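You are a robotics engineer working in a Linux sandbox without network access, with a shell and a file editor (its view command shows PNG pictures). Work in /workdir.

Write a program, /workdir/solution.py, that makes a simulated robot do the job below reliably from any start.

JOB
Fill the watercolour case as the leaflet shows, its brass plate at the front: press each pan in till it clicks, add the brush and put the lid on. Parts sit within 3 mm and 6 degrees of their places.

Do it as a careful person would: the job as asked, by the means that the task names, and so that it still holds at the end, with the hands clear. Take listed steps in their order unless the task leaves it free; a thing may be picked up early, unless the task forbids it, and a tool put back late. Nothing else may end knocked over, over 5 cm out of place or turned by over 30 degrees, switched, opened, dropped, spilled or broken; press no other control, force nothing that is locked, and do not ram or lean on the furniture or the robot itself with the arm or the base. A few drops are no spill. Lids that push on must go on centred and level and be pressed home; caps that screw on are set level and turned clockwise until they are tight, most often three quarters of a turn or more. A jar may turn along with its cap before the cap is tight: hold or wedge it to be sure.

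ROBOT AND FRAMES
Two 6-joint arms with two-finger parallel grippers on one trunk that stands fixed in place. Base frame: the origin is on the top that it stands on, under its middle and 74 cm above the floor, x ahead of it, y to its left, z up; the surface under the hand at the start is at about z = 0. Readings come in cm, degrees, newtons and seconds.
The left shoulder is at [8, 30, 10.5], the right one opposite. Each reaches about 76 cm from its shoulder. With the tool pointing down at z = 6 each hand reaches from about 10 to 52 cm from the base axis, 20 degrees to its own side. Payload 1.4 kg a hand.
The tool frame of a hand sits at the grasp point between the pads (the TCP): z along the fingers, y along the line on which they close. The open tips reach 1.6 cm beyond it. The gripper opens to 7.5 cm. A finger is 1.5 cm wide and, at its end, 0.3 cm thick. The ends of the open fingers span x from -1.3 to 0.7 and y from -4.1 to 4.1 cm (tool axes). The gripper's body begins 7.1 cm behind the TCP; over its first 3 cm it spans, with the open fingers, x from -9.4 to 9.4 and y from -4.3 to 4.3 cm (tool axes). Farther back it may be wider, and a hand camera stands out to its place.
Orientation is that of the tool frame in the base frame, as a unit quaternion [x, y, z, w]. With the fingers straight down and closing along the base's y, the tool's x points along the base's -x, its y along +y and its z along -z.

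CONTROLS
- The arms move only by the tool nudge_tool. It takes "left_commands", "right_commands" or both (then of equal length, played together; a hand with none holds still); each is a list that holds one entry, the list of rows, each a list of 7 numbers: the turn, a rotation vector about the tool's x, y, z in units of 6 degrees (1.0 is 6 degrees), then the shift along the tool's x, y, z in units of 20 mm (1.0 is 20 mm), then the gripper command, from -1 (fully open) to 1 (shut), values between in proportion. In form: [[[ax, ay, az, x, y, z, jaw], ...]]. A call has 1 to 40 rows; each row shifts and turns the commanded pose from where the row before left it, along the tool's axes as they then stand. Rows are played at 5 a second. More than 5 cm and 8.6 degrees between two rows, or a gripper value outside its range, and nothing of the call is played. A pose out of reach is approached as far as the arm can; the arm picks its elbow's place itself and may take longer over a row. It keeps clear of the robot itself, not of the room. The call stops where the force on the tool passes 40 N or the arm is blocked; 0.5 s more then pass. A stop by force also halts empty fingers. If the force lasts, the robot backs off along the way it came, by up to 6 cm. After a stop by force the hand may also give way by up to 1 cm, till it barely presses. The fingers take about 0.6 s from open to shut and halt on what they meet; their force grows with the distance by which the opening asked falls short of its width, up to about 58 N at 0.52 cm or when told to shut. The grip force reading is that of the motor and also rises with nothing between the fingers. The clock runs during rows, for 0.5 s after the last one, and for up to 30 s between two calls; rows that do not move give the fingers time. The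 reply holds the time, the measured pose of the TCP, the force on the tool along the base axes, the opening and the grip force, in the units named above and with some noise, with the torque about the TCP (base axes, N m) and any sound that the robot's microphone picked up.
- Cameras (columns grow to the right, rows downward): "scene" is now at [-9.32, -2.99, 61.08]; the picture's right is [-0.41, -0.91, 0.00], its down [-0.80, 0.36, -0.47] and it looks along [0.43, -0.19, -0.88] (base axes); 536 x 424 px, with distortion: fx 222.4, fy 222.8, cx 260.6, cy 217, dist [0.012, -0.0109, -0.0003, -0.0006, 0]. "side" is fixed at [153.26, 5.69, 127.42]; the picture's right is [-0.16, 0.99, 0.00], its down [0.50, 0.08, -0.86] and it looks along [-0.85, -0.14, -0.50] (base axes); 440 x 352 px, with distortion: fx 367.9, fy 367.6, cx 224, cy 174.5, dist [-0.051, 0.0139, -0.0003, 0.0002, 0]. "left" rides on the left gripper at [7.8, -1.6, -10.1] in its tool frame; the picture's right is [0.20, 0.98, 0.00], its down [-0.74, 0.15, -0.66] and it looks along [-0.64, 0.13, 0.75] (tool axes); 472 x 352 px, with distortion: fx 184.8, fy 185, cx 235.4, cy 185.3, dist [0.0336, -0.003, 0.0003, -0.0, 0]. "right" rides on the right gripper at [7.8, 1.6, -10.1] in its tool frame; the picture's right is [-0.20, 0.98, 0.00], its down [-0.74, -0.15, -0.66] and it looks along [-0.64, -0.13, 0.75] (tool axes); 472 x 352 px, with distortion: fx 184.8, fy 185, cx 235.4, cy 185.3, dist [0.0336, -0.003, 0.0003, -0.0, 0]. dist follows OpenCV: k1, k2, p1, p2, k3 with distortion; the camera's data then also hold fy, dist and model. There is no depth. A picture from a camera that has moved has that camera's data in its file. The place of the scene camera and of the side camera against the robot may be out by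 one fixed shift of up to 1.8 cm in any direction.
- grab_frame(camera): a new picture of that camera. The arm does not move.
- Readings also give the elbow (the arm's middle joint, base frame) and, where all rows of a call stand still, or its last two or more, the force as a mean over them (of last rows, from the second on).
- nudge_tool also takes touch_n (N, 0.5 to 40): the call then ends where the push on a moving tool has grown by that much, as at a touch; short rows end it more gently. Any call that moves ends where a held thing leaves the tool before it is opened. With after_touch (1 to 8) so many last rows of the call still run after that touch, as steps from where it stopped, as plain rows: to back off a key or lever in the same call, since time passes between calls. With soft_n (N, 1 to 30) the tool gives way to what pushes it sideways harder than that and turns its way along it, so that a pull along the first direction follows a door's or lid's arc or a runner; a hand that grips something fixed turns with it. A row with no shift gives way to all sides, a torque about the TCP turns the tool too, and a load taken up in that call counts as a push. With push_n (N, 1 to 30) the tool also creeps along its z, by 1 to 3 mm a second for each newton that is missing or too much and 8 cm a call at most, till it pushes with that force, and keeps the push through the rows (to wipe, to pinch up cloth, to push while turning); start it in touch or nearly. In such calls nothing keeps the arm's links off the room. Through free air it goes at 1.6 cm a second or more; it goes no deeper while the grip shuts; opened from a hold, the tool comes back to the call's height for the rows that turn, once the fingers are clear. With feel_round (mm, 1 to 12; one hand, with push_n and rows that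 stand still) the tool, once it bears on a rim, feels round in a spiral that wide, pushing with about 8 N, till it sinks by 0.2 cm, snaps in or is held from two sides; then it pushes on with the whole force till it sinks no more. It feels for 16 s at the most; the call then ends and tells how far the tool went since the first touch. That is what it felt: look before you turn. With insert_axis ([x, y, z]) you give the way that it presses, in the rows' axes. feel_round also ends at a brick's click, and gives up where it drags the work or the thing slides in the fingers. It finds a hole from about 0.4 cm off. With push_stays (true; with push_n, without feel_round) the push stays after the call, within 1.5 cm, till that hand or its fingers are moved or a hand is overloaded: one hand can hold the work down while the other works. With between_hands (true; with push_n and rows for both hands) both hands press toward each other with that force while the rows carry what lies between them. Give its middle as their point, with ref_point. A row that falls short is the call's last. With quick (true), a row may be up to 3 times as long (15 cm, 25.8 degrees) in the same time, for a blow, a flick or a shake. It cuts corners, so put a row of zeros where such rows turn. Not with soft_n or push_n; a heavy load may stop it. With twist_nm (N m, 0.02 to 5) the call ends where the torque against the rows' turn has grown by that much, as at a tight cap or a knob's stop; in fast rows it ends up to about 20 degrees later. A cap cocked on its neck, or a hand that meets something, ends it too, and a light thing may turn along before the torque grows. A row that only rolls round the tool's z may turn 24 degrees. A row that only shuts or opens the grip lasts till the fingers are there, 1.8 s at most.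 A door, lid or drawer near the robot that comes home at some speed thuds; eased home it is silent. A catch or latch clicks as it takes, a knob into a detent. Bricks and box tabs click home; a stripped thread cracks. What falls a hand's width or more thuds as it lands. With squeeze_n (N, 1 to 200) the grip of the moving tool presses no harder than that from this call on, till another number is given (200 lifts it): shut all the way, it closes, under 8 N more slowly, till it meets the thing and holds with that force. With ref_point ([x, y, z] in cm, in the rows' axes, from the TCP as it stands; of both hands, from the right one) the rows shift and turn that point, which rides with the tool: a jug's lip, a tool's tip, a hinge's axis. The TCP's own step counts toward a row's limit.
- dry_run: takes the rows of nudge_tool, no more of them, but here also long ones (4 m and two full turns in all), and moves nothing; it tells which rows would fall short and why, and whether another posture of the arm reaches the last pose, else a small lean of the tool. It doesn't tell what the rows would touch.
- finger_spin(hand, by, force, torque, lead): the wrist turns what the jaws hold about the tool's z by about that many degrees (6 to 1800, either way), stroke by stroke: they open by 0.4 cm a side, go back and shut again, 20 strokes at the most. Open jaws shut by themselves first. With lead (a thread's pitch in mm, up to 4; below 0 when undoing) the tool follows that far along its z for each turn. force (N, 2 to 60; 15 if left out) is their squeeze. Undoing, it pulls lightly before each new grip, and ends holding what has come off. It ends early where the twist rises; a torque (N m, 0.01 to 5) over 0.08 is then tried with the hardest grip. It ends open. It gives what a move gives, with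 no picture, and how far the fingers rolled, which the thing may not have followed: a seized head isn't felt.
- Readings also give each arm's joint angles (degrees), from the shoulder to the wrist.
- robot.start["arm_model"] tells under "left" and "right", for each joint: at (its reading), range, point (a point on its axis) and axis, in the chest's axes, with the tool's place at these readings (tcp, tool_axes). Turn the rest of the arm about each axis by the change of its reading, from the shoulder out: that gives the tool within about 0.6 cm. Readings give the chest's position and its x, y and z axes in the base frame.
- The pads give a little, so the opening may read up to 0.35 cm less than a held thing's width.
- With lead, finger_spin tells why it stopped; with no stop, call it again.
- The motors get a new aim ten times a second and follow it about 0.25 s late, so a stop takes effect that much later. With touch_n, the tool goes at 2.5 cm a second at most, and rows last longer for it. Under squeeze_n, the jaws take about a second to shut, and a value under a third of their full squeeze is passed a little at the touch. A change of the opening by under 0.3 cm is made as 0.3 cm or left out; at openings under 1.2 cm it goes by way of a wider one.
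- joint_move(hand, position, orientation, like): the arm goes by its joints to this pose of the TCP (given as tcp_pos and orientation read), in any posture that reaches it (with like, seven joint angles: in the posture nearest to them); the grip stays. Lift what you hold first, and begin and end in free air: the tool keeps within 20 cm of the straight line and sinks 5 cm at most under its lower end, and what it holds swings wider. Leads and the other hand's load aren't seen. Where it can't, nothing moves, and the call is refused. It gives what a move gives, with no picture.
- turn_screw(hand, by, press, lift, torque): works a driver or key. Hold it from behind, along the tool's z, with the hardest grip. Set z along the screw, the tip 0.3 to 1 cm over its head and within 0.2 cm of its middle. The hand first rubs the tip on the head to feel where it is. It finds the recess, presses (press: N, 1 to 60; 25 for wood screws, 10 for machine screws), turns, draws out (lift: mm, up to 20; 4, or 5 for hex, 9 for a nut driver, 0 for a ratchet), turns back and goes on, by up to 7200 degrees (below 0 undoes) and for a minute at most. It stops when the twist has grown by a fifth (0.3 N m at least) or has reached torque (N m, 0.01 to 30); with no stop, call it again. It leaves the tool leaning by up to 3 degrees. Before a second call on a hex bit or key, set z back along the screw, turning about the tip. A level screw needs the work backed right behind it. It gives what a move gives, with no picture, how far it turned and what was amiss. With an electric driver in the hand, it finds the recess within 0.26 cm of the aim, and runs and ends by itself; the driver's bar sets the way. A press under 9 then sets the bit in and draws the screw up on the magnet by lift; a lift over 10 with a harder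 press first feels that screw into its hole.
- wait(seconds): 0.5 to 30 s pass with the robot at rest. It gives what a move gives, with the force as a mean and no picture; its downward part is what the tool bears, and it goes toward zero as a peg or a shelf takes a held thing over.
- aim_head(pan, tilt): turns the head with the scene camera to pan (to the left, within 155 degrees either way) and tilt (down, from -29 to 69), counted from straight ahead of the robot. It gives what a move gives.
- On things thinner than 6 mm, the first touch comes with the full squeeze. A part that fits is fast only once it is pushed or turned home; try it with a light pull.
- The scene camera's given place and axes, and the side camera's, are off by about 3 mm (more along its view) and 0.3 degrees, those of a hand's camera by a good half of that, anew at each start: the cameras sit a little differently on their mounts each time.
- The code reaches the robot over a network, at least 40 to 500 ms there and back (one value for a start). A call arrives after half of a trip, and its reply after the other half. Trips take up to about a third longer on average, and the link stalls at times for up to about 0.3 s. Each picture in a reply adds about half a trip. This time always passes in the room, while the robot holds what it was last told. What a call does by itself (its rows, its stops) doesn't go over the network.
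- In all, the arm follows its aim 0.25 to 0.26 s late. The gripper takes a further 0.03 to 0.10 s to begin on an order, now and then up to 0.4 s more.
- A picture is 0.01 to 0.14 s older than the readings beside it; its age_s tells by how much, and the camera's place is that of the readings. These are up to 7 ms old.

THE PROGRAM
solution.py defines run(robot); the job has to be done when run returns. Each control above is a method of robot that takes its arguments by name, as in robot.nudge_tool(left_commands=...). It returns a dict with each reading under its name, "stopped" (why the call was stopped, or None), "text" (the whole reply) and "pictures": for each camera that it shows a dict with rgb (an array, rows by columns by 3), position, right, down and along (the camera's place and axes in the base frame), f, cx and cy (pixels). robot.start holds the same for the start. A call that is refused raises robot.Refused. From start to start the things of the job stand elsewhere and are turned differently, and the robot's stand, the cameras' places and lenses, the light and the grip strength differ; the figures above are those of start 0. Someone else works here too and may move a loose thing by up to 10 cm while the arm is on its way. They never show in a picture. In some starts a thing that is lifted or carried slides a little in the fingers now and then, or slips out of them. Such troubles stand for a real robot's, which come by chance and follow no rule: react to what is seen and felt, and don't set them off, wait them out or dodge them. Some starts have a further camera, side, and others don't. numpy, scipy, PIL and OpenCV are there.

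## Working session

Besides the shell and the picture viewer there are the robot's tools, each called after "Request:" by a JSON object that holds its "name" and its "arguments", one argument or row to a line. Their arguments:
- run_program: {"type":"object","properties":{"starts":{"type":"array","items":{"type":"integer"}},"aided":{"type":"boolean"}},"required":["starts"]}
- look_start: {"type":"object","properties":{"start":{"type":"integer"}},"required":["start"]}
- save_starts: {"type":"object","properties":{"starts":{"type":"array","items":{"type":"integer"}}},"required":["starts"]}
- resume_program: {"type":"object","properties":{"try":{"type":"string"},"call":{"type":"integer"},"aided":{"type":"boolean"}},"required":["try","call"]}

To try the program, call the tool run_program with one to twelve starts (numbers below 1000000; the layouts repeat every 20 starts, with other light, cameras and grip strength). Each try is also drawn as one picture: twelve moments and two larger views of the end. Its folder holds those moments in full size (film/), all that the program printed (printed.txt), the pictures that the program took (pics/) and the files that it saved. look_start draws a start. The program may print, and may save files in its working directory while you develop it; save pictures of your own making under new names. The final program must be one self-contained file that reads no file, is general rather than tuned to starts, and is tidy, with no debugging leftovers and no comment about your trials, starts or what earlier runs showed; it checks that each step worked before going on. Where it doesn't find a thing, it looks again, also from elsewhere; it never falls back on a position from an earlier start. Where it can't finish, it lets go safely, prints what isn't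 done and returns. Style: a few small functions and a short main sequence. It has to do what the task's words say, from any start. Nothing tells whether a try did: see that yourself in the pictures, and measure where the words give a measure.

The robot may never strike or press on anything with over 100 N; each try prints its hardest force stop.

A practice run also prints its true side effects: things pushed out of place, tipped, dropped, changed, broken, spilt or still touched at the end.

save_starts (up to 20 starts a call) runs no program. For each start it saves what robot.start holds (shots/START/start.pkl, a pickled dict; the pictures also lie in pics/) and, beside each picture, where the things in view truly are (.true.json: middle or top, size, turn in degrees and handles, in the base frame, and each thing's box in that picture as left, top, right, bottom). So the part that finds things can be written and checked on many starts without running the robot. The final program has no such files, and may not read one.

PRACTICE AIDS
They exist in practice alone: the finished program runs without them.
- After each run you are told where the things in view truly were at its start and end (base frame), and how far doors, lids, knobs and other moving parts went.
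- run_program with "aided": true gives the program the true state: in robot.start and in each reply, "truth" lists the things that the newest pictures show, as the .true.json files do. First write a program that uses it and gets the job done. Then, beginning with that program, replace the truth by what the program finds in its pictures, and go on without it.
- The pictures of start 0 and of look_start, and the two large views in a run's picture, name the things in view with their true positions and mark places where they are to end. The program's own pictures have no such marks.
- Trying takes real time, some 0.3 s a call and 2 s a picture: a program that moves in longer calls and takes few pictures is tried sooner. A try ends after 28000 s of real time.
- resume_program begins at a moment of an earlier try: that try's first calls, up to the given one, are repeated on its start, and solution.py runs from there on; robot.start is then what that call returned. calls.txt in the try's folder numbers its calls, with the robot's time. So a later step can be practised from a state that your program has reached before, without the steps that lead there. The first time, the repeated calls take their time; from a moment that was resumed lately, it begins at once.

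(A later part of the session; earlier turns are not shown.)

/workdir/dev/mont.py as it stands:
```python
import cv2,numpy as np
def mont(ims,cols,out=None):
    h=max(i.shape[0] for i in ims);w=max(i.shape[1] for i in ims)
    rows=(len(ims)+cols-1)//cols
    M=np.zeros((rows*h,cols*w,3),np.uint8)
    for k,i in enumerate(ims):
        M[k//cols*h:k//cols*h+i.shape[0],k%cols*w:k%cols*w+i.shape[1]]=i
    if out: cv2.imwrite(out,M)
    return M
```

View /workdir/view/a.png

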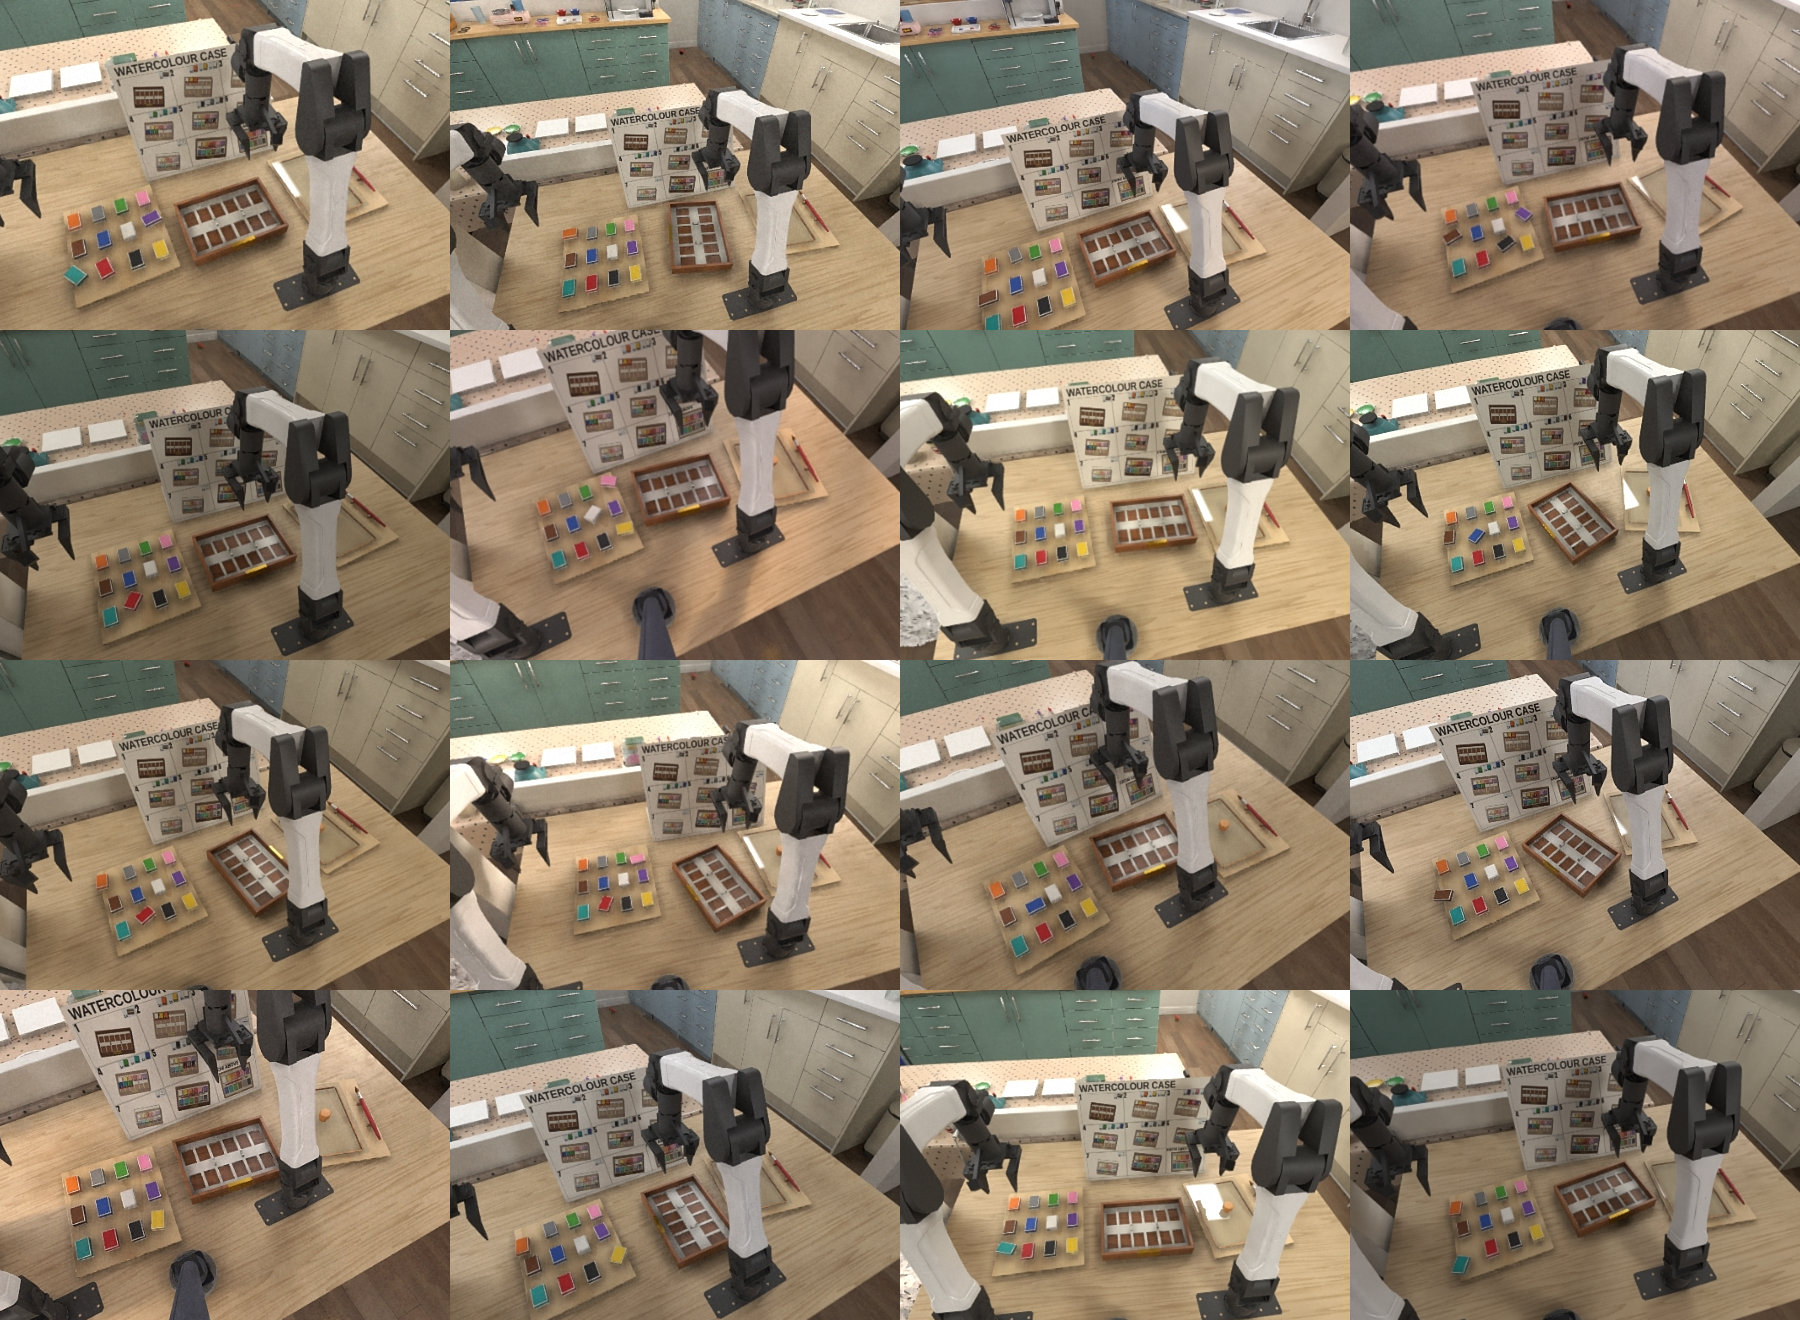

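View /workdir/view/b.png

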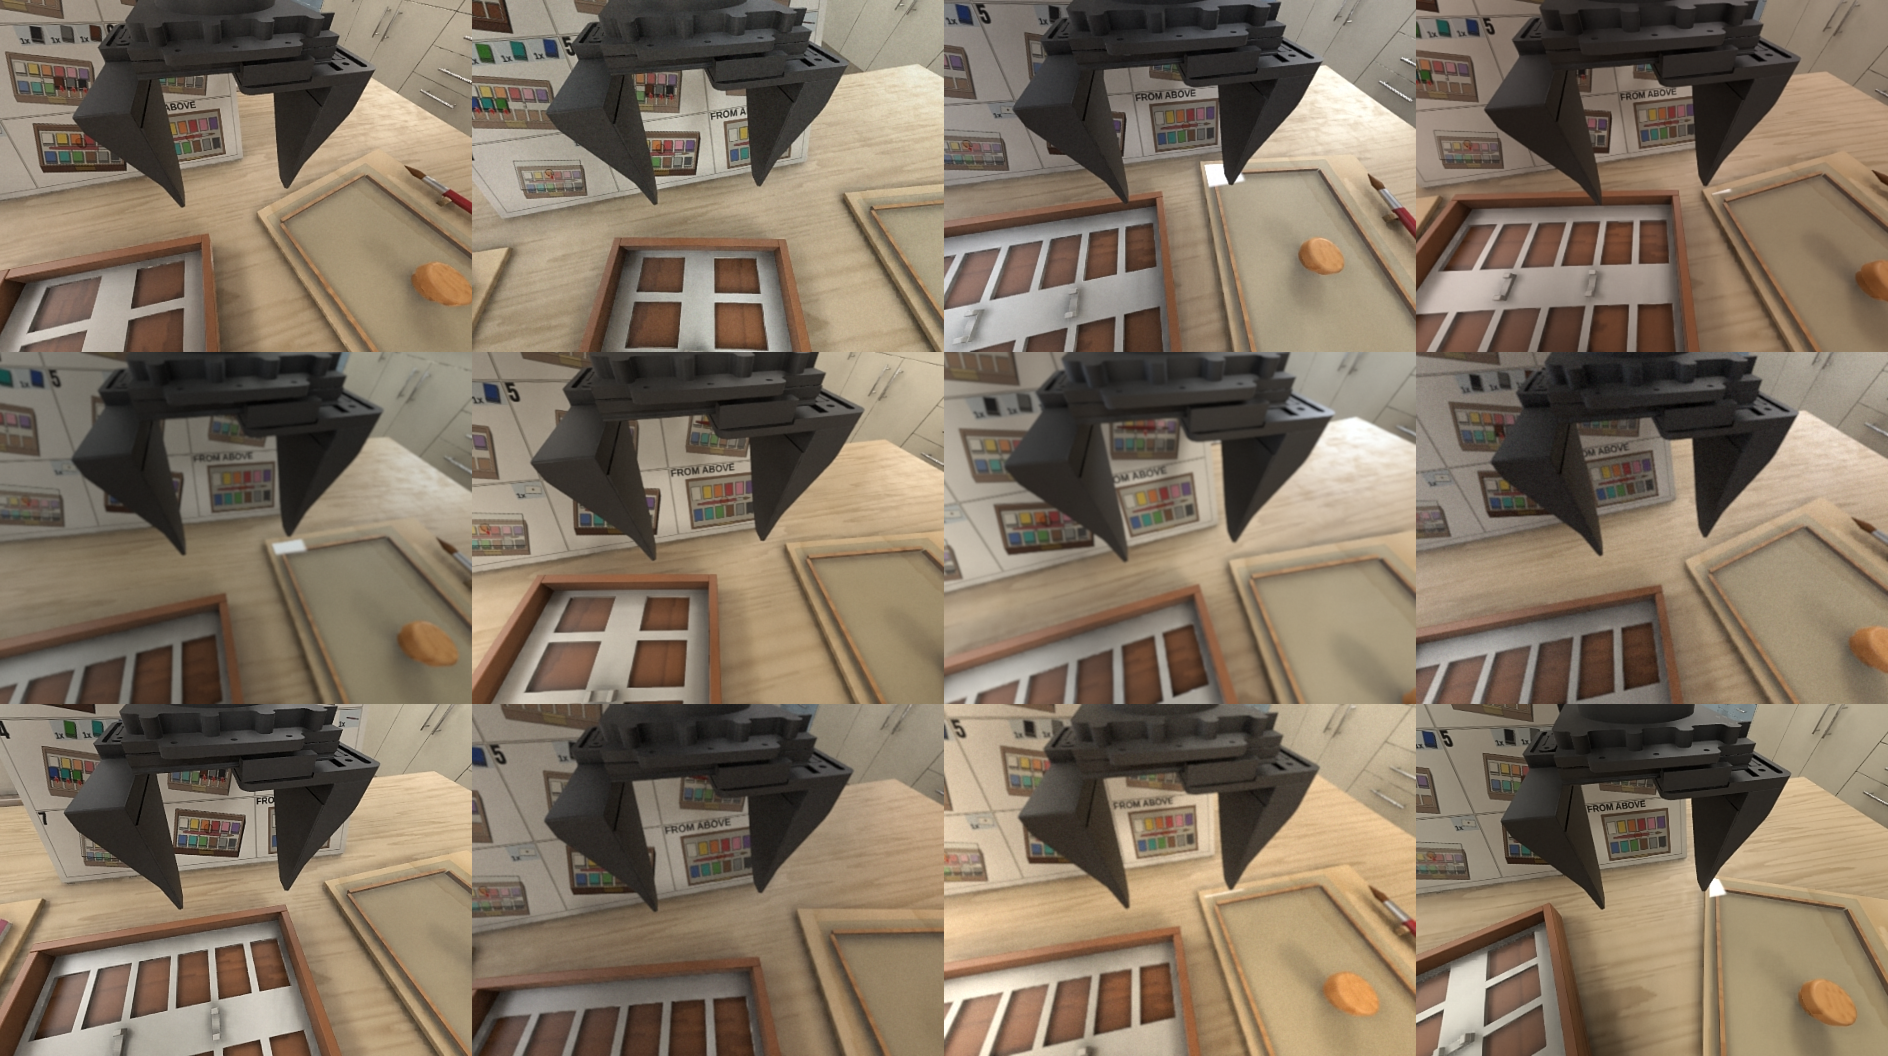

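Request:
{"name": "look_start", "arguments": {
  "start": 2
}}

```text
time_s: 0.0
left_tcp_pos: [39.76, 29.53, 11.16]
left_orientation: [-0.001, 1.0, -0.004, -0.006]
left_contact_force: [-0.5, -0.5, -0.4]
left_moment: [-0.02, -0.04, 0.02]
left_finger_gap: 7.51
left_finger_force: 0.0
left_joint angles: [0.5, 25.2, 0.0, 76.9, 78.6, 89.6, 0.6]
left_elbow: [19.21, 29.91, 34.39]
right_tcp_pos: [39.86, -29.56, 11.89]
right_orientation: [0.003, 1.0, 0.003, -0.012]
right_contact_force: [0.2, 0.9, -0.5]
right_moment: [0.0, -0.03, 0.0]
right_finger_gap: 7.51
right_finger_force: 0.1
right_joint angles: [0.4, 26.3, 0.0, 73.9, 81.3, 89.6, 0.7]
right_elbow: [19.72, -29.89, 34.19]
chest position: [-0.0, 0.01, 10.52]
chest axes: [[1.0, 0.0, 0.0], [0.0, 1.0, 0.0], [0.0, 0.0, 1.0]]
head pan, tilt: [-15.0, 55.7]
pictures: runs/002_start2/pics/000_scene.png, runs/002_start2/pics/000_right.png, runs/002_start2/pics/000_left.png, runs/002_start2/pics/000_side.png
```

```bash
cd /workdir; python3 -c "
import sys;sys.path.insert(0,'dev')
from mont import *
ims=[]
for s,(x,y) in {2:(245,120),3:(235,120),5:(225,145),8:(195,130),9:(230,145),10:(225,125),11:(225,125),0:(200,130)}.items():
    i=cv2.imread(f'shots/{s}/pics/000_right.png')[::-1,::-1]
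    ims.append(cv2.resize(i[y-45:y+45,x-55:x+55],None,fx=4,fy=4,interpolation=cv2.INTER_CUBIC))
mont(ims,4,'view/a.png')
"
```

```text
(no output)
```

View /workdir/view/a.png

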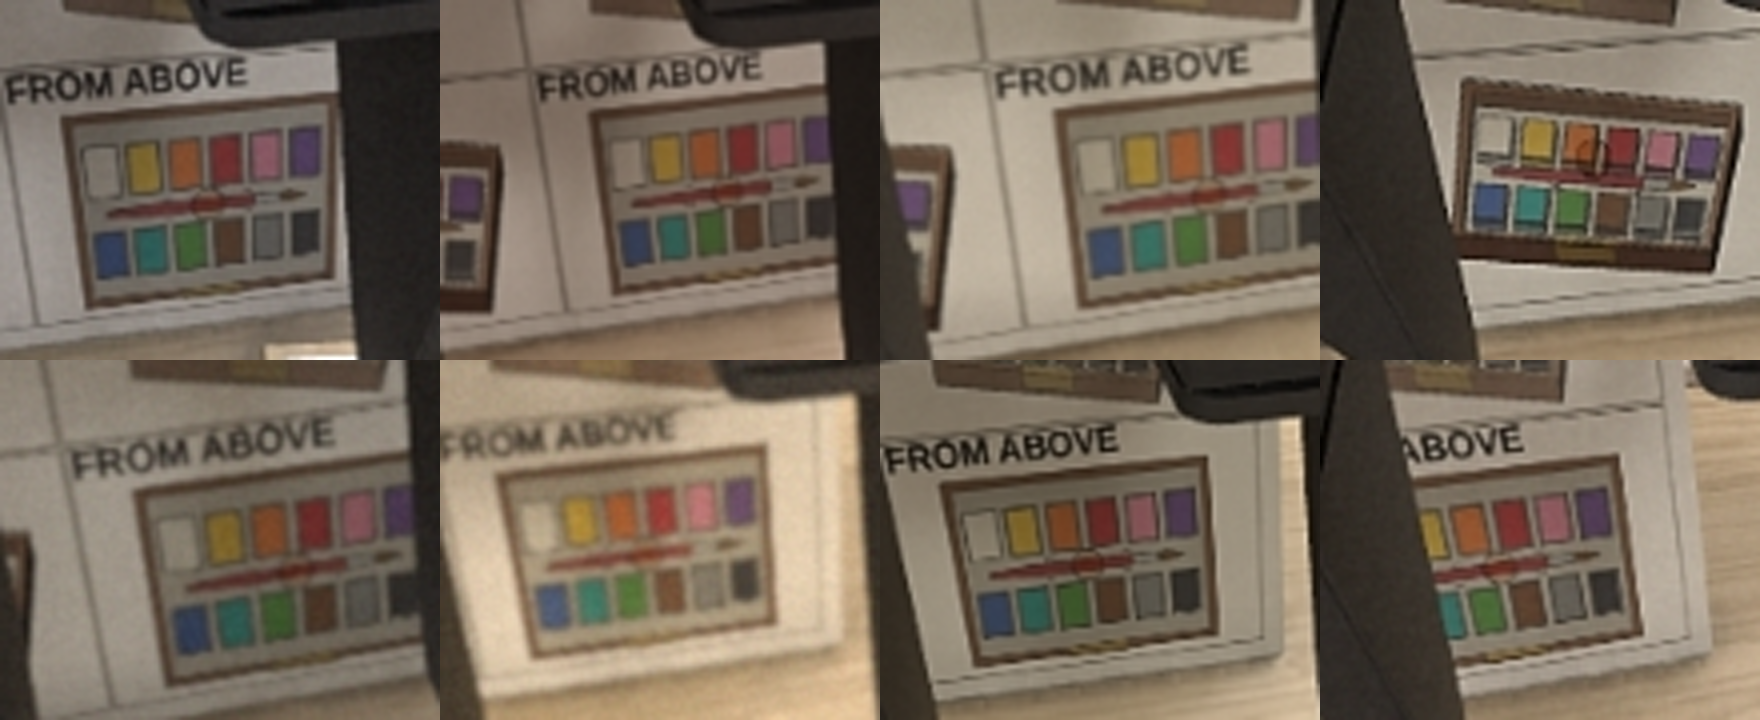

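View /workdir/runs/002_start2/pics/000_right.png

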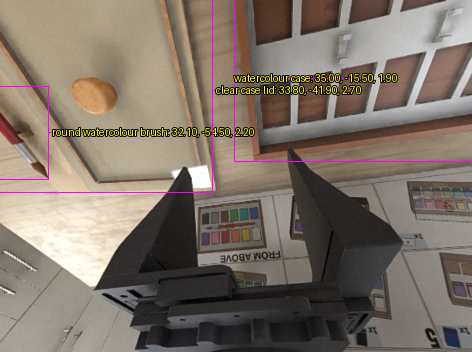

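```bash
cd /workdir; cat shots/2/pics/000_right.true.json; echo; cat shots/2/pics/000_side.true.json | python3 -c "
import json,sys
for t in json.load(sys.stdin)['things']: print(t)"; python3 - <<'E'
import json
for s in range(20):
    t={}
    for c in ['scene','left','right','side']:
        for x in json.load(open(f'shots/{s}/pics/000_{c}.true.json'))['things']: t[x['name']]=x
    print(s,' '.join(f"{n[:3]}({x['centre'][0]:.0f},{x['centre'][1]:.0f},{x['yaw']:.0f})" for n,x in t.items() if n.endswith('pan')))
E
```

```text
{"time_s": 0.0, "things": [{"name": "watercolour case", "centre": [35.0, -15.5, 1.9], "size": [25.0, 17.8, 3.8], "yaw": -92.0, "tilt": 0, "foot_top_z": [0.0, 3.8], "box": [234, -8, 496, 161]}, {"name": "round watercolour brush", "centre": [32.1, -54.5, 2.2], "size": [1.1, 1.1, 19.0], "yaw": -97.0, "tilt": 90, "foot_top_z": [1.6, 2.9], "box": [-21, 86, 48, 179]}, {"name": "clear case lid", "centre": [33.8, -41.9, 2.7], "size": [25.0, 17.6, 3.6], "yaw": -7.0, "tilt": 0, "foot_top_z": [0.9, 4.5], "box": [-25, -8, 212, 192]}, {"name": "teal watercolour pan", "centre": [24.8, 24.2, 1.9], "size": [3.0, 4.4, 1.9], "yaw": -88.0, "tilt": 0, "foot_top_z": [0.9, 2.8]}, {"name": "red watercolour pan", "centre": [25.1, 18.2, 1.9], "size": [3.0, 4.4, 1.9], "yaw": -88.0, "tilt": 0, "foot_top_z": [0.9, 2.8]}, {"name": "black watercolour pan", "centre": [26.7, 12.2, 1.9], "size": [3.0, 4.4, 1.9], "yaw": 154.0, "tilt": 0, "foot_top_z": [0.9, 2.8]}, {"name": "yellow watercolour pan", "centre": [27.6, 6.7, 1.9], "size": [3.0, 4.4, 1.9], "yaw": 86.0, "tilt": 0, "foot_top_z": [0.9, 2.8]}, {"name": "brown watercolour pan", "centre": [33.3, 24.5, 1.9], "size": [3.0, 4.4, 1.9], "yaw": -88.0, "tilt": 0, "foot_top_z": [0.9, 2.8]}, {"name": "blue watercolour pan", "centre": [33.6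, 18.5, 1.9], "size": [3.0, 4.4, 1.9], "yaw": -88.0, "tilt": 0, "foot_top_z": [0.9, 2.8]}, {"name": "white watercolour pan", "centre": [33.8, 12.5, 1.9], "size": [3.0, 4.4, 1.9], "yaw": -88.0, "tilt": 0, "foot_top_z": [0.9, 2.8]}, {"name": "purple watercolour pan", "centre": [34.1, 6.5, 1.9], "size": [3.0, 4.4, 1.9], "yaw": -88.0, "tilt": 0, "foot_top_z": [0.9, 2.8]}, {"name": "orange watercolour pan", "centre": [41.8, 24.9, 1.9], "size": [3.0, 4.4, 1.9], "yaw": -88.0, "tilt": 0, "foot_top_z": [0.9, 2.8]}, {"name": "grey watercolour pan", "centre": [42.1, 18.9, 1.9], "size": [3.0, 4.4, 1.9], "yaw": -88.0, "tilt": 0, "foot_top_z": [0.9, 2.8]}, {"name": "green watercolour pan", "centre": [42.3, 12.9, 1.9], "size": [3.0, 4.4, 1.9], "yaw": -88.0, "tilt": 0, "foot_top_z": [0.9, 2.8]}, {"name": "pink watercolour pan", "centre": [42.6, 6.9, 1.9], "size": [3.0, 4.4, 1.9], "yaw": -88.0, "tilt": 0, "foot_top_z": [0.9, 2.8]}, {"name": "paint pan board", "centre": [33.7, 15.5, 0.5], "size": [24.0, 28.0, 0.9], "yaw": -88.0, "tilt": 0, "foot_top_z": [0.0, 0.9]}]}
{'name': 'watercolour case', 'centre': [35.0, -15.5, 1.9], 'size': [25.0, 17.8, 3.8], 'yaw': -92.0, 'tilt': 0, 'foot_top_z': [0.0, 3.8], 'box': [195, 236, 261, 289]}
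{'name': 'round watercolour brush', 'centre': [32.1, -54.5, 2.2], 'size': [1.1, 1.1, 19.0], 'yaw': -97.0, 'tilt': 90, 'foot_top_z': [1.6, 2.9], 'box': [118, 252, 131, 298]}
{'name': 'clear case lid', 'centre': [33.8, -41.9, 2.7], 'size': [25.0, 17.6, 3.6], 'yaw': -7.0, 'tilt': 0, 'foot_top_z': [0.9, 4.5], 'box': [127, 244, 180, 308]}
{'name': 'teal watercolour pan', 'centre': [24.8, 24.2, 1.9], 'size': [3.0, 4.4, 1.9], 'yaw': -88.0, 'tilt': 0, 'foot_top_z': [0.9, 2.8], 'box': [294, 219, 305, 230]}
{'name': 'red watercolour pan', 'centre': [25.1, 18.2, 1.9], 'size': [3.0, 4.4, 1.9], 'yaw': -88.0, 'tilt': 0, 'foot_top_z': [0.9, 2.8], 'box': [283, 222, 294, 232]}
{'name': 'black watercolour pan', 'centre': [26.7, 12.2, 1.9], 'size': [3.0, 4.4, 1.9], 'yaw': 154.0, 'tilt': 0, 'foot_top_z': [0.9, 2.8], 'box': [273, 228, 284, 237]}
{'name': 'yellow watercolour pan', 'centre': [27.6, 6.7, 1.9], 'size': [3.0, 4.4, 1.9], 'yaw': 86.0, 'tilt': 0, 'foot_top_z': [0.9, 2.8], 'box': [263, 231, 273, 241]}
{'name': 'brown watercolour pan', 'centre': [33.3, 24.5, 1.9], 'size': [3.0, 4.4, 1.9], 'yaw': -88.0, 'tilt': 0, 'foot_top_z': [0.9, 2.8], 'box': [304, 233, 315, 244]}
{'name': 'blue watercolour pan', 'centre': [33.6, 18.5, 1.9], 'size': [3.0, 4.4, 1.9], 'yaw': -88.0, 'tilt': 0, 'foot_top_z': [0.9, 2.8], 'box': [292, 235, 304, 247]}
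{'name': 'white watercolour pan', 'centre': [33.8, 12.5, 1.9], 'size': [3.0, 4.4, 1.9], 'yaw': -88.0, 'tilt': 0, 'foot_top_z': [0.9, 2.8], 'box': [280, 239, 291, 250]}
{'name': 'purple watercolour pan', 'centre': [34.1, 6.5, 1.9], 'size': [3.0, 4.4, 1.9], 'yaw': -88.0, 'tilt': 0, 'foot_top_z': [0.9, 2.8], 'box': [267, 242, 278, 253]}
{'name': 'orange watercolour pan', 'centre': [41.8, 24.9, 1.9], 'size': [3.0, 4.4, 1.9], 'yaw': -88.0, 'tilt': 0, 'foot_top_z': [0.9, 2.8], 'box': [314, 248, 327, 260]}
{'name': 'grey watercolour pan', 'centre': [42.1, 18.9, 1.9], 'size': [3.0, 4.4, 1.9], 'yaw': -88.0, 'tilt': 0, 'foot_top_z': [0.9, 2.8], 'box': [302, 251, 314, 264]}
{'name': 'green watercolour pan', 'centre': [42.3, 12.9, 1.9], 'size': [3.0, 4.4, 1.9], 'yaw': -88.0, 'tilt': 0, 'foot_top_z': [0.9, 2.8], 'box': [289, 255, 302, 267]}
{'name': 'pink watercolour pan', 'centre': [42.6, 6.9, 1.9], 'size': [3.0, 4.4, 1.9], 'yaw': -88.0, 'tilt': 0, 'foot_top_z': [0.9, 2.8], 'box': [276, 258, 288, 272]}
{'name': 'paint pan board', 'centre': [33.7, 15.5, 0.5], 'size': [24.0, 28.0, 0.9], 'yaw': -88.0, 'tilt': 0, 'foot_top_z': [0.0, 0.9], 'box': [254, 216, 334, 281]}
0 tea(26,21,-89) red(26,15,-89) bla(26,9,-89) yel(26,3,-89) bro(34,21,-89) blu(36,16,-112) whi(34,9,-89) pur(34,3,-89) ora(43,21,-89) gre(43,15,-89) gre(43,9,-89) pin(43,3,-89)
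1 tea(22,16,-94) red(21,10,-94) bla(21,4,-94) yel(22,-1,-118) bro(32,16,21) blu(30,9,-94) whi(29,3,-94) pur(29,-3,-94) ora(39,15,-94) gre(38,8,96) gre(38,3,-94) pin(37,-3,-94)
2 tea(25,24,-88) red(25,18,-88) bla(27,12,154) yel(28,7,86) bro(33,24,-88) blu(34,18,-88) whi(34,12,-88) pur(34,6,-88) ora(42,25,-88) gre(42,19,-88) gre(42,13,-88) pin(43,7,-88)
3 tea(27,18,-90) red(27,12,-90) bla(27,6,-90) yel(27,-0,-90) bro(36,18,-90) blu(36,12,-90) whi(36,6,-90) pur(36,-0,-90) ora(44,18,-90) gre(44,12,-90) gre(44,6,-90) pin(43,-1,-91)
4 tea(26,22,-51) red(26,16,105) bla(25,8,-85) yel(26,2,-85) bro(33,21,-85) blu(33,15,-85) whi(34,9,-85) pur(36,3,13) ora(41,22,-85) gre(42,16,-85) gre(42,10,-85) pin(43,4,-85)
5 tea(22,20,-92) red(22,14,-92) bla(22,8,-92) yel(21,2,-92) bro(30,19,-92) blu(30,13,-92) whi(30,7,-92) pur(30,1,-92) ora(40,20,-3) gre(39,13,-92) gre(38,7,-92) pin(38,1,-92)
6 tea(21,20,-91) red(21,14,-91) bla(21,8,-91) yel(21,2,-91) bro(29,20,0) blu(30,13,-91) whi(30,7,-91) pur(29,1,-91) ora(38,19,-91) gre(39,12,98) gre(38,7,-91) pin(38,1,-91)
7 tea(25,21,-85) red(26,15,-85) bla(28,8,27) yel(27,3,-85) bro(35,22,22) blu(34,16,-85) whi(34,10,-85) pur(36,2,126) ora(42,22,-85) gre(42,16,-85) gre(43,10,-85) pin(44,4,-85)
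8 tea(26,14,-88) red(28,9,54) bla(26,2,-88) yel(26,-4,-88) bro(34,15,-88) blu(34,9,-88) whi(36,3,-90) pur(35,-3,-88) ora(43,15,-88) gre(43,9,-88) gre(43,3,-88) pin(43,-3,-88)
9 tea(22,18,-90) red(22,12,-90) bla(22,6,-90) yel(23,-1,-10) bro(30,18,-90) blu(30,12,-90) whi(31,6,39) pur(30,-0,-90) ora(39,18,-90) gre(39,12,-90) gre(39,6,-90) pin(40,-2,-29)
10 tea(26,24,-89) red(26,18,-89) bla(26,12,-89) yel(26,6,-89) bro(34,24,-89) blu(34,18,-89) whi(35,12,-89) pur(35,6,-89) ora(43,24,-89) gre(43,18,-89) gre(43,12,-89) pin(43,6,-89)
11 tea(27,22,-90) red(27,16,-90) bla(27,10,-90) yel(27,4,-90) bro(37,24,-97) blu(35,16,44) whi(36,10,-90) pur(36,4,-90) ora(44,22,-90) gre(44,16,-90) gre(44,10,-90) pin(44,4,-90)
12 tea(25,11,-87) red(27,5,25) bla(26,-1,-87) yel(26,-7,-87) bro(33,12,-87) blu(34,6,-87) whi(34,-0,-87) pur(34,-6,-87) ora(42,14,-96) gre(42,6,-87) gre(42,0,-87) pin(43,-6,-87)
13 tea(27,19,-90) red(28,13,66) bla(27,7,-90) yel(27,1,-90) bro(36,19,-90) blu(35,13,-90) whi(35,7,-90) pur(35,1,-90) ora(44,19,-90) gre(44,13,-90) gre(44,7,-90) pin(42,2,7)
14 tea(16,13,-88) red(16,7,-88) bla(16,1,-88) yel(17,-5,-88) bro(24,13,-88) blu(24,6,1) whi(25,1,-88) pur(25,-5,-88) ora(33,13,-88) gre(33,7,-88) gre(33,1,-88) pin(34,-5,-88)
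15 tea(25,16,-89) red(25,10,-89) bla(25,4,-89) yel(26,-2,-89) bro(33,18,155) blu(34,10,-89) whi(34,4,-89) pur(34,-2,-89) ora(42,17,-89) gre(42,11,-89) gre(42,5,-89) pin(42,-1,-89)
16 tea(17,20,-97) red(16,14,-97) bla(15,8,-97) yel(15,2,68) bro(25,18,-97) blu(24,12,-97) whi(24,7,-97) pur(23,1,-97) ora(34,18,-97) gre(33,12,-97) gre(32,6,-97) pin(31,-0,-97)
17 tea(26,13,-90) red(26,7,-90) bla(26,1,-90) yel(27,-6,51) bro(34,13,-90) blu(34,7,-90) whi(34,1,-90) pur(36,-5,94) ora(41,14,-96) gre(43,7,-90) gre(43,1,-90) pin(43,-5,-90)
18 tea(26,29,-17) red(25,23,-88) bla(25,17,-88) yel(25,11,-88) bro(33,29,-88) blu(33,23,-88) whi(33,17,-88) pur(34,11,-88) ora(42,30,-88) gre(42,24,-88) gre(42,18,-88) pin(42,12,-88)
19 tea(22,21,71) red(25,13,-83) bla(25,7,-83) yel(26,1,-83) bro(32,20,-83) blu(33,14,-83) whi(34,8,-83) pur(34,2,-83) ora(40,22,84) gre(42,15,-83) gre(42,9,-83) pin(43,3,-83)
```

```bash
cd /workdir; cat > dev/xlib.py <<'E'
import numpy as np, cv2, pickle, time, os
from scipy.spatial.transform import Rotation as Rot
np.set_printoptions(precision=2,suppress=True,linewidth=200)
def T_(R,p):
    T=np.eye(4);T[:3,:3]=R;T[:3,3]=p;return T
def down(p,yaw=0,tilt=0):
    return T_(Rot.from_euler('z',yaw,degrees=True).as_matrix()@np.diag([-1.,1,-1])@Rot.from_euler('y',tilt,degrees=True).as_matrix(),p)
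def pose(r,h): return T_(Rot.from_quat(r[h+'_orientation']).as_matrix(),r[h+'_tcp_pos'])
def rows_to(A,B,jaw,step=2.5,dstep=7,n=None):
    rv=Rot.from_matrix(A[:3,:3].T@B[:3,:3]).as_rotvec()
    d=B[:3,3]-A[:3,3]
    n=n or int(max(1,np.ceil(np.linalg.norm(d)/step),np.ceil(np.degrees(np.linalg.norm(rv))/dstep)))
    rows=[]
    for k in range(n):
        R=A[:3,:3]@Rot.from_rotvec(rv*k/n).as_matrix()
        rows.append([*(np.degrees(rv)/n/6),*(R.T@d/n/2),jaw])
    return [[float(x) for x in r] for r in rows]
LOG=[]
class X:
    def __init__(s,robot):
        s.r=robot;s.last=robot.start;s.cmd={h:pose(robot.start,h) for h in('left','right')};s.jaw={'left':-1,'right':-1}
    def rep(s,r,h,tag=''):
        s.last=r;P=pose(r,h);E=np.linalg.inv(s.cmd[h])@P
        print(tag,'t',r['time_s'],h,'pos',P[:3,3],'err',P[:3,3]-s.cmd[h][:3,3],'rot',np.degrees(Rot.from_matrix(E[:3,:3]).as_rotvec()),'F',r[h+'_contact_force'],'gap',r[h+'_finger_gap'],r[h+'_finger_force'],'q',r[h+'_joint angles'],r['stopped'],list(r.get('pictures',{})),r.get('sound',''))
    def go(s,h,B,jaw=None,step=2.5,hold=0,tag='go',**k):
        if jaw is not None:s.jaw[h]=jaw
        rows=rows_to(s.cmd[h],B,s.jaw[h],step)+[[0,0,0,0,0,0,s.jaw[h]]]*hold
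        r=s.r.nudge_tool(**{h+'_commands':[rows]},**k);s.cmd[h]=B;s.rep(r,h,tag);return r
    def pic(s,c,tag=''):
        r=s.r.grab_frame(camera=c);LOG.append((tag,c,r,{k:v.copy() for k,v in s.cmd.items()}));return r
def dump(): pickle.dump(LOG,open('log.pkl','wb'))
E
cat > dev/e1.py <<'E'
def run(robot):
    print(os.getcwd(),os.listdir('.'),os.path.exists('/workdir/dev'))
    x=X(robot)
    r=x.go('right',down([30,-30,16]));print(r['text']);print([k for k in r])
    for i in range(3):
        r=x.go('right',x.cmd['right'],hold=2,tag='same')
    r=x.pic('right','a');print(r['text']);print([k for k in r])
    x.go('right',down([36,-20,20],0,-30));x.pic('right','leaf')
    x.go('right',down([38,-10,24],0,-40));x.pic('right','leaf')
    x.go('right',down([38,-25,24],0,-40));x.pic('right','leaf')
    x.go('right',down([38,-15,14],0,0));x.pic('right','case')
    x.go('right',down([42,-15,12],0,10));x.pic('right','case')
    x.go('right',down([35,-15,10],0,0));x.pic('right','case')
    x.go('right',down([35,-10,10],90,0));x.pic('right','case')
    x.go('right',down([35,-20,10],-60,0));x.pic('right','case')
    x.go('right',down([38,-45,14],0,0));x.pic('right','lid')
    x.go('right',down([38,-55,10],0,0));x.pic('right','brush')
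    x.pic('scene')
    dump()
E
cat dev/xlib.py dev/e1.py > solution.py
```

```text
(no output)
```

Request:
{"name": "run_program", "arguments": {
  "starts": [2],
  "aided": true
}}

```text
start 2: the program ran to its end; ended at 31 s after 26 calls; force stops 0; side effects: none; picture: runs/003_start2/film.png
truly, at the start (base frame, cm): watercolour case middle [35.0, -15.5, 1.9], turned -92.0 degrees; round watercolour brush middle [32.1, -54.5, 2.2], turned -97.0 degrees; clear case lid middle [33.8, -41.9, 2.7], turned -7.0 degrees; teal watercolour pan middle [24.8, 24.2, 1.9], turned -88.0 degrees; red watercolour pan middle [25.1, 18.2, 1.9], turned -88.0 degrees; black watercolour pan middle [26.7, 12.2, 1.9], turned 154.0 degrees; yellow watercolour pan middle [27.6, 6.7, 1.9], turned 86.0 degrees; brown watercolour pan middle [33.3, 24.5, 1.9], turned -88.0 degrees; blue watercolour pan middle [33.6, 18.5, 1.9], turned -88.0 degrees; white watercolour pan middle [33.8, 12.5, 1.9], turned -88.0 degrees; purple watercolour pan middle [34.1, 6.5, 1.9], turned -88.0 degrees; orange watercolour pan middle [41.8, 24.9, 1.9], turned -88.0 degrees; grey watercolour pan middle [42.1, 18.9, 1.9], turned -88.0 degrees; green watercolour pan middle [42.3, 12.9, 1.9], turned -88.0 degrees; pink watercolour pan middle [42.6, 6.9, 1.9], turned -88.0 degrees; paint pan board middle [33.7, 15.5, 0.5], turned -88.0 degrees
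truly, at the end (base frame, cm): watercolour case middle [35.0, -15.5, 1.9], turned -92.0 degrees; round watercolour brush middle [32.1, -54.5, 2.2], turned -97.0 degrees; clear case lid middle [33.8, -41.9, 2.7], turned -7.0 degrees; teal watercolour pan middle [24.8, 24.2, 1.9], turned -88.0 degrees; red watercolour pan middle [25.1, 18.2, 1.9], turned -88.0 degrees; black watercolour pan middle [26.7, 12.2, 1.9], turned 154.0 degrees; yellow watercolour pan middle [27.6, 6.7, 1.9], turned 86.0 degrees; brown watercolour pan middle [33.3, 24.5, 1.9], turned -88.0 degrees; blue watercolour pan middle [33.6, 18.5, 1.9], turned -88.0 degrees; white watercolour pan middle [33.8, 12.5, 1.9], turned -88.0 degrees; purple watercolour pan middle [34.1, 6.5, 1.9], turned -88.0 degrees; orange watercolour pan middle [41.8, 24.9, 1.9], turned -88.0 degrees; grey watercolour pan middle [42.1, 18.9, 1.9], turned -88.0 degrees; green watercolour pan middle [42.3, 12.9, 1.9], turned -88.0 degrees; pink watercolour pan middle [42.6, 6.9, 1.9], turned -88.0 degrees; lid rest board middle [33.4, -44.7, 1.1], turned -97.0 degrees
', 'right_joint angles', 'right_elbow', "right joints allow a turn about the tool's z of", 'chest position', 'chest axes', 'head pan, tilt', 'truth', 'pictures']
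same t 2.9 right pos [ 30.51 -29.89  15.85] err [ 0.51  0.11 -0.15] rot [-0.34 -0.11  0.  ] F [2.0, 0.9, 1.0] gap 7.51 0.0 q [0.0, 4.0, 0.0, 92.9, 83.0, 89.7, 0.0] None [] 
same t 4.1 right pos [ 30.5  -29.89  15.85] err [ 0.5   0.11 -0.15] rot [-0.34 -0.11  0.  ] F [2.4, 0.0, 0.9] gap 7.51 0.0 q [0.0, 4.0, 0.0, 92.9, 83.0, 89.7, 0.0] None [] 
same t 5.4 right pos [ 30.5  -29.9   15.84] err [ 0.5   0.1  -0.16] rot [-0.34 -0.11  0.  ] F [2.4, 0.4, 0.3] gap 7.51 0.0 q [0.0, 4.0, 0.0, 92.9, 83.0, 89.7, 0.0] None [] 
taken
['stopped', 'text', 'taken', 'truth', 'pictures']
go t 7.3 right pos [ 35.99 -19.96  19.79] err [-0.01  0.04 -0.21] rot [-0.59  0.68 -0.43] F [2.6, 0.5, 2.2] gap 7.51 0.1 q [21.1, -5.2, 0.0, 94.7, 62.7, 99.7, 18.2] None [] 
go t 9.1 right pos [ 37.82 -10.06  23.79] err [-0.18 -0.06 -0.21] rot [-0.36  0.12  0.01] F [-2.5, -3.4, -4.3] gap 7.51 0.1 q [39.0, 3.9, 0.0, 79.6, 63.2, 113.5, 31.7] None [] 
go t 11.2 right pos [ 37.94 -24.83  23.79] err [-0.06  0.17 -0.21] rot [0.25 0.59 0.03] F [2.2, 2.2, 2.7] gap 7.51 0.1 q [11.9, -10.8, 0.0, 94.2, 57.9, 97.8, 9.4] None [] 
go t 13.4 right pos [ 38.07 -15.19  14.05] err [ 0.07 -0.19  0.05] rot [ 0.23 -0.8  -0.23] F [-6.6, -2.5, -3.3] gap 7.51 0.1 q [22.3, 27.6, 0.0, 66.5, 85.2, 90.5, 22.1] None [] 
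go t 14.5 right pos [ 39.61 -14.56  13.34] err [-2.39  0.44  1.34] rot [ -0.68 -11.03  -0.17] F [-4.2, -0.8, -3.3] gap 7.51 0.0 q [22.0, 31.3, 0.0, 62.5, 85.1, 89.8, 21.9] None [] 
go t 16.1 right pos [ 32.04 -14.89  10.44] err [-2.96  0.11  0.44] rot [-0.34 -7.45 -0.11] F [2.3, 0.1, 0.7] gap 7.51 0.2 q [28.0, 8.7, 0.0, 99.1, 65.5, 93.2, 27.7] None [] 
go t 19.7 right pos [32.11 -9.92 10.76] err [-2.89  0.08  0.76] rot [ 8.28 -0.65  0.65] F [0.2, -0.4, 1.0] gap 7.51 0.1 q [45.7, 13.1, 0.0, 94.3, 66.3, 95.5, -44.0] None [] 
go t 25.1 right pos [ 32.16 -20.15  10.41] err [-2.84 -0.15  0.41] rot [-6.48 -4.34 -0.91] F [3.4, 1.3, 0.6] gap 7.51 0.2 q [13.4, -2.7, 0.0, 111.7, 63.5, 92.3, 72.4] None [] 
go t 28.2 right pos [ 34.44 -44.76  14.84] err [-3.56  0.24  0.84] rot [ 0.23 -8.38  0.34] F [0.5, 1.7, -1.1] gap 7.51 0.0 q [-25.8, 12.5, 0.0, 84.4, 75.4, 86.6, -25.3] None [] 
go t 30.0 right pos [ 34.86 -54.78  11.06] err [-3.14  0.22  1.06] rot [-0.11 -7.68  0.34] F [-4.7, 5.0, -1.9] gap 7.51 0.2 q [-38.7, 26.4, 0.0, 74.3, 73.3, 85.2, -38.0] None []
```

```bash
cd /workdir; ls runs/003_start2 runs/003_start2/*/; head -c 2500 runs/003_start2/printed.txt; head -c 800 runs/003_start2/calls.txt
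```

```text
runs/003_start2:
calls.txt
film
film.png
log.pkl
pics
printed.txt
solution.py

runs/003_start2/film/:
00_0s.png
01_5s.png
02_5s.png
03_11s.png
04_20s.png
05_20s.png
06_25s.png
07_25s.png
08_30s.png
09_30s.png
10_30s.png
11_31s.png

runs/003_start2/pics/:
000_left.json
000_left.png
000_right.json
000_right.png
000_scene.json
000_scene.png
000_side.json
000_side.png
006_right.json
006_right.png
008_right.json
008_right.png
010_right.json
010_right.png
013_right.json
013_right.png
015_right.json
015_right.png
017_right.json
017_right.png
019_right.json
019_right.png
022_right.json
022_right.png
025_right.json
025_right.png
027_right.json
027_right.png
029_right.json
029_right.png
031_scene.json
031_scene.png
/workdir/runs/003_start2 ['.link', 'solution.py', 'printed.txt', 'pics'] True
go t 1.6 right pos [ 30.51 -29.87  15.85] err [ 0.51  0.13 -0.15] rot [-0.34 -0.11  0.  ] F [3.8, 0.3, 2.8] gap 7.51 0.1 q [0.0, 4.0, 0.0, 92.9, 83.0, 89.7, 0.0] None [] 
time_s: 1.6
left_tcp_pos: [39.76, 29.5, 11.16]
left_orientation: [0.0, 1.0, -0.004, -0.005]
left_contact_force: [0.5, -0.1, 0.3]
left_moment: [-0.01, 0.01, -0.03]
left_finger_gap: 7.51
left_finger_force: 0.0
left_joint angles: [0.5, 25.2, 0.0, 76.9, 78.6, 89.5, 0.6]
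left_elbow: [19.21, 29.91, 34.39]
right_tcp_pos: [30.51, -29.87, 15.85]
right_orientation: [0.0, 1.0, 0.003, 0.001]
right_contact_force: [3.8, 0.3, 2.8]
right_moment: [0.02, -0.05, 0.0]
right_finger_gap: 7.51
right_finger_force: 0.1
right_joint angles: [0.0, 4.0, 0.0, 92.9, 83.0, 89.7, 0.0]
right_elbow: [9.82, -30.01, 36.8]
right joints allow a turn about the tool's z of: [120.0, -120.0]
chest position: [-0.0, 0.01, 10.52]
chest axes: [[1.0, 0.0, 0.0], [0.0, 1.0, 0.0], [0.0, 0.0, 1.0]]
head pan, tilt: [-15.0, 55.7]
['stopped', 'text', 'time_s', 'left_tcp_pos', 'left_orientation', 'left_contact_force', 'left_moment', 'left_finger_gap', 'left_finger_force', 'left_joint angles', 'left_elbow', 'right_tcp_pos', 'right_orientation', 'right_contact_force', 'right_moment', 'right_finger_gap', 'right_finger_force', 'right_joint angles', 'right_elbow', "right joints allow a turn about the tool's z of", 'chest position', 'chest axes', 'head pan, tilt', 'truth', 'pictures']
same t 2.9 right pos [ 30.51 -29.89  15.85] err [ 0.51  0.11 -0.15] rot [-0.34 -0.11  0.  ] F [2.0, 0.9, 1.0] gap 7.51 0.0 q [0.0, 4.0, 0.0, 92.9, 83.0, 89.7, 0.0] None [] 
same t 4.1 right pos [ 30.5  -29.89  15.85] err [ 0.5   0.11 -0.15] rot [-0.34 -0.11  0.  ] F [2.4, 0.0, 0.9] gap 7.51 0.0 q [0.0, 4.0, 0.0, 92.9, 83.0, 89.7, 0.0] None [] 
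same t 5.4 right pos [ 30.5  -29.9   15.84] err [ 0.5   0.1  -0.16] rot [-0.34 -0.11  0.  ] F [2.4, 0.4, 0.3] gap 7.51 0.0 q [0.0, 4.0, 0.0, 92.9, 83.0, 89.7, 0.0] None [] 
taken
['stopped', 'text', 'taken', 'truth', 'pictures']
go t 7.3 right pos [ 35.99 -19.96  19.79] err [-0.01  0.04 -0.21] rot [-0.59  0.68 -0.43] F [2.6, 0.5, 2.2] gap 7.51 0.1 q [21.1, -5.2, 0.0, 94.7, 62.7, 99.7, 18.2] None [] 
go t 9.1 right pos [ 37.82 -10.06  23.79] err [-0.18 -0.06 -0.21] rot [-0.36  0.12  0.01] F [-2.5, -3.4, -4.3] gap 7.51 0.1 q [39.0, 3.9, 0.0, 79.6, 63.2, 113.5, 31.7] None [] 
go t 11.2 right pos [ 37.94 -24.83  23.79] err [-0.06  0.17 -0.21] rot [0.25 0.591 1.6 s nudge_tool
2 2.9 s nudge_tool
3 4.1 s nudge_tool
4 5.4 s nudge_tool
5 5.5 s grab_frame
6 7.3 s nudge_tool
7 7.4 s grab_frame
8 9.1 s nudge_tool
9 9.3 s grab_frame
10 11.2 s nudge_tool
11 11.4 s grab_frame
12 13.4 s nudge_tool
13 13.6 s grab_frame
14 14.5 s nudge_tool
15 14.7 s grab_frame
16 16.1 s nudge_tool
17 16.2 s grab_frame
18 19.7 s nudge_tool
19 19.8 s grab_frame
20 25.1 s nudge_tool
21 25.2 s grab_frame
22 28.2 s nudge_tool
23 28.3 s grab_frame
24 30.0 s nudge_tool
25 30.2 s grab_frame
26 30.4 s grab_frame
```

```bash
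cd /workdir; python3 -c "
import sys;sys.path.insert(0,'dev')
from mont import *
f=lambda n:cv2.resize(cv2.imread(f'runs/003_start2/pics/{n:03d}_right.png')[::-1,::-1],None,fx=1.8,fy=1.8,interpolation=cv2.INTER_CUBIC)
mont([f(n) for n in (8,10,13,15)],2,'view/a.png')
mont([f(n) for n in (19,22,27,29)],2,'view/b.png')
"
```

```text
(no output)
```

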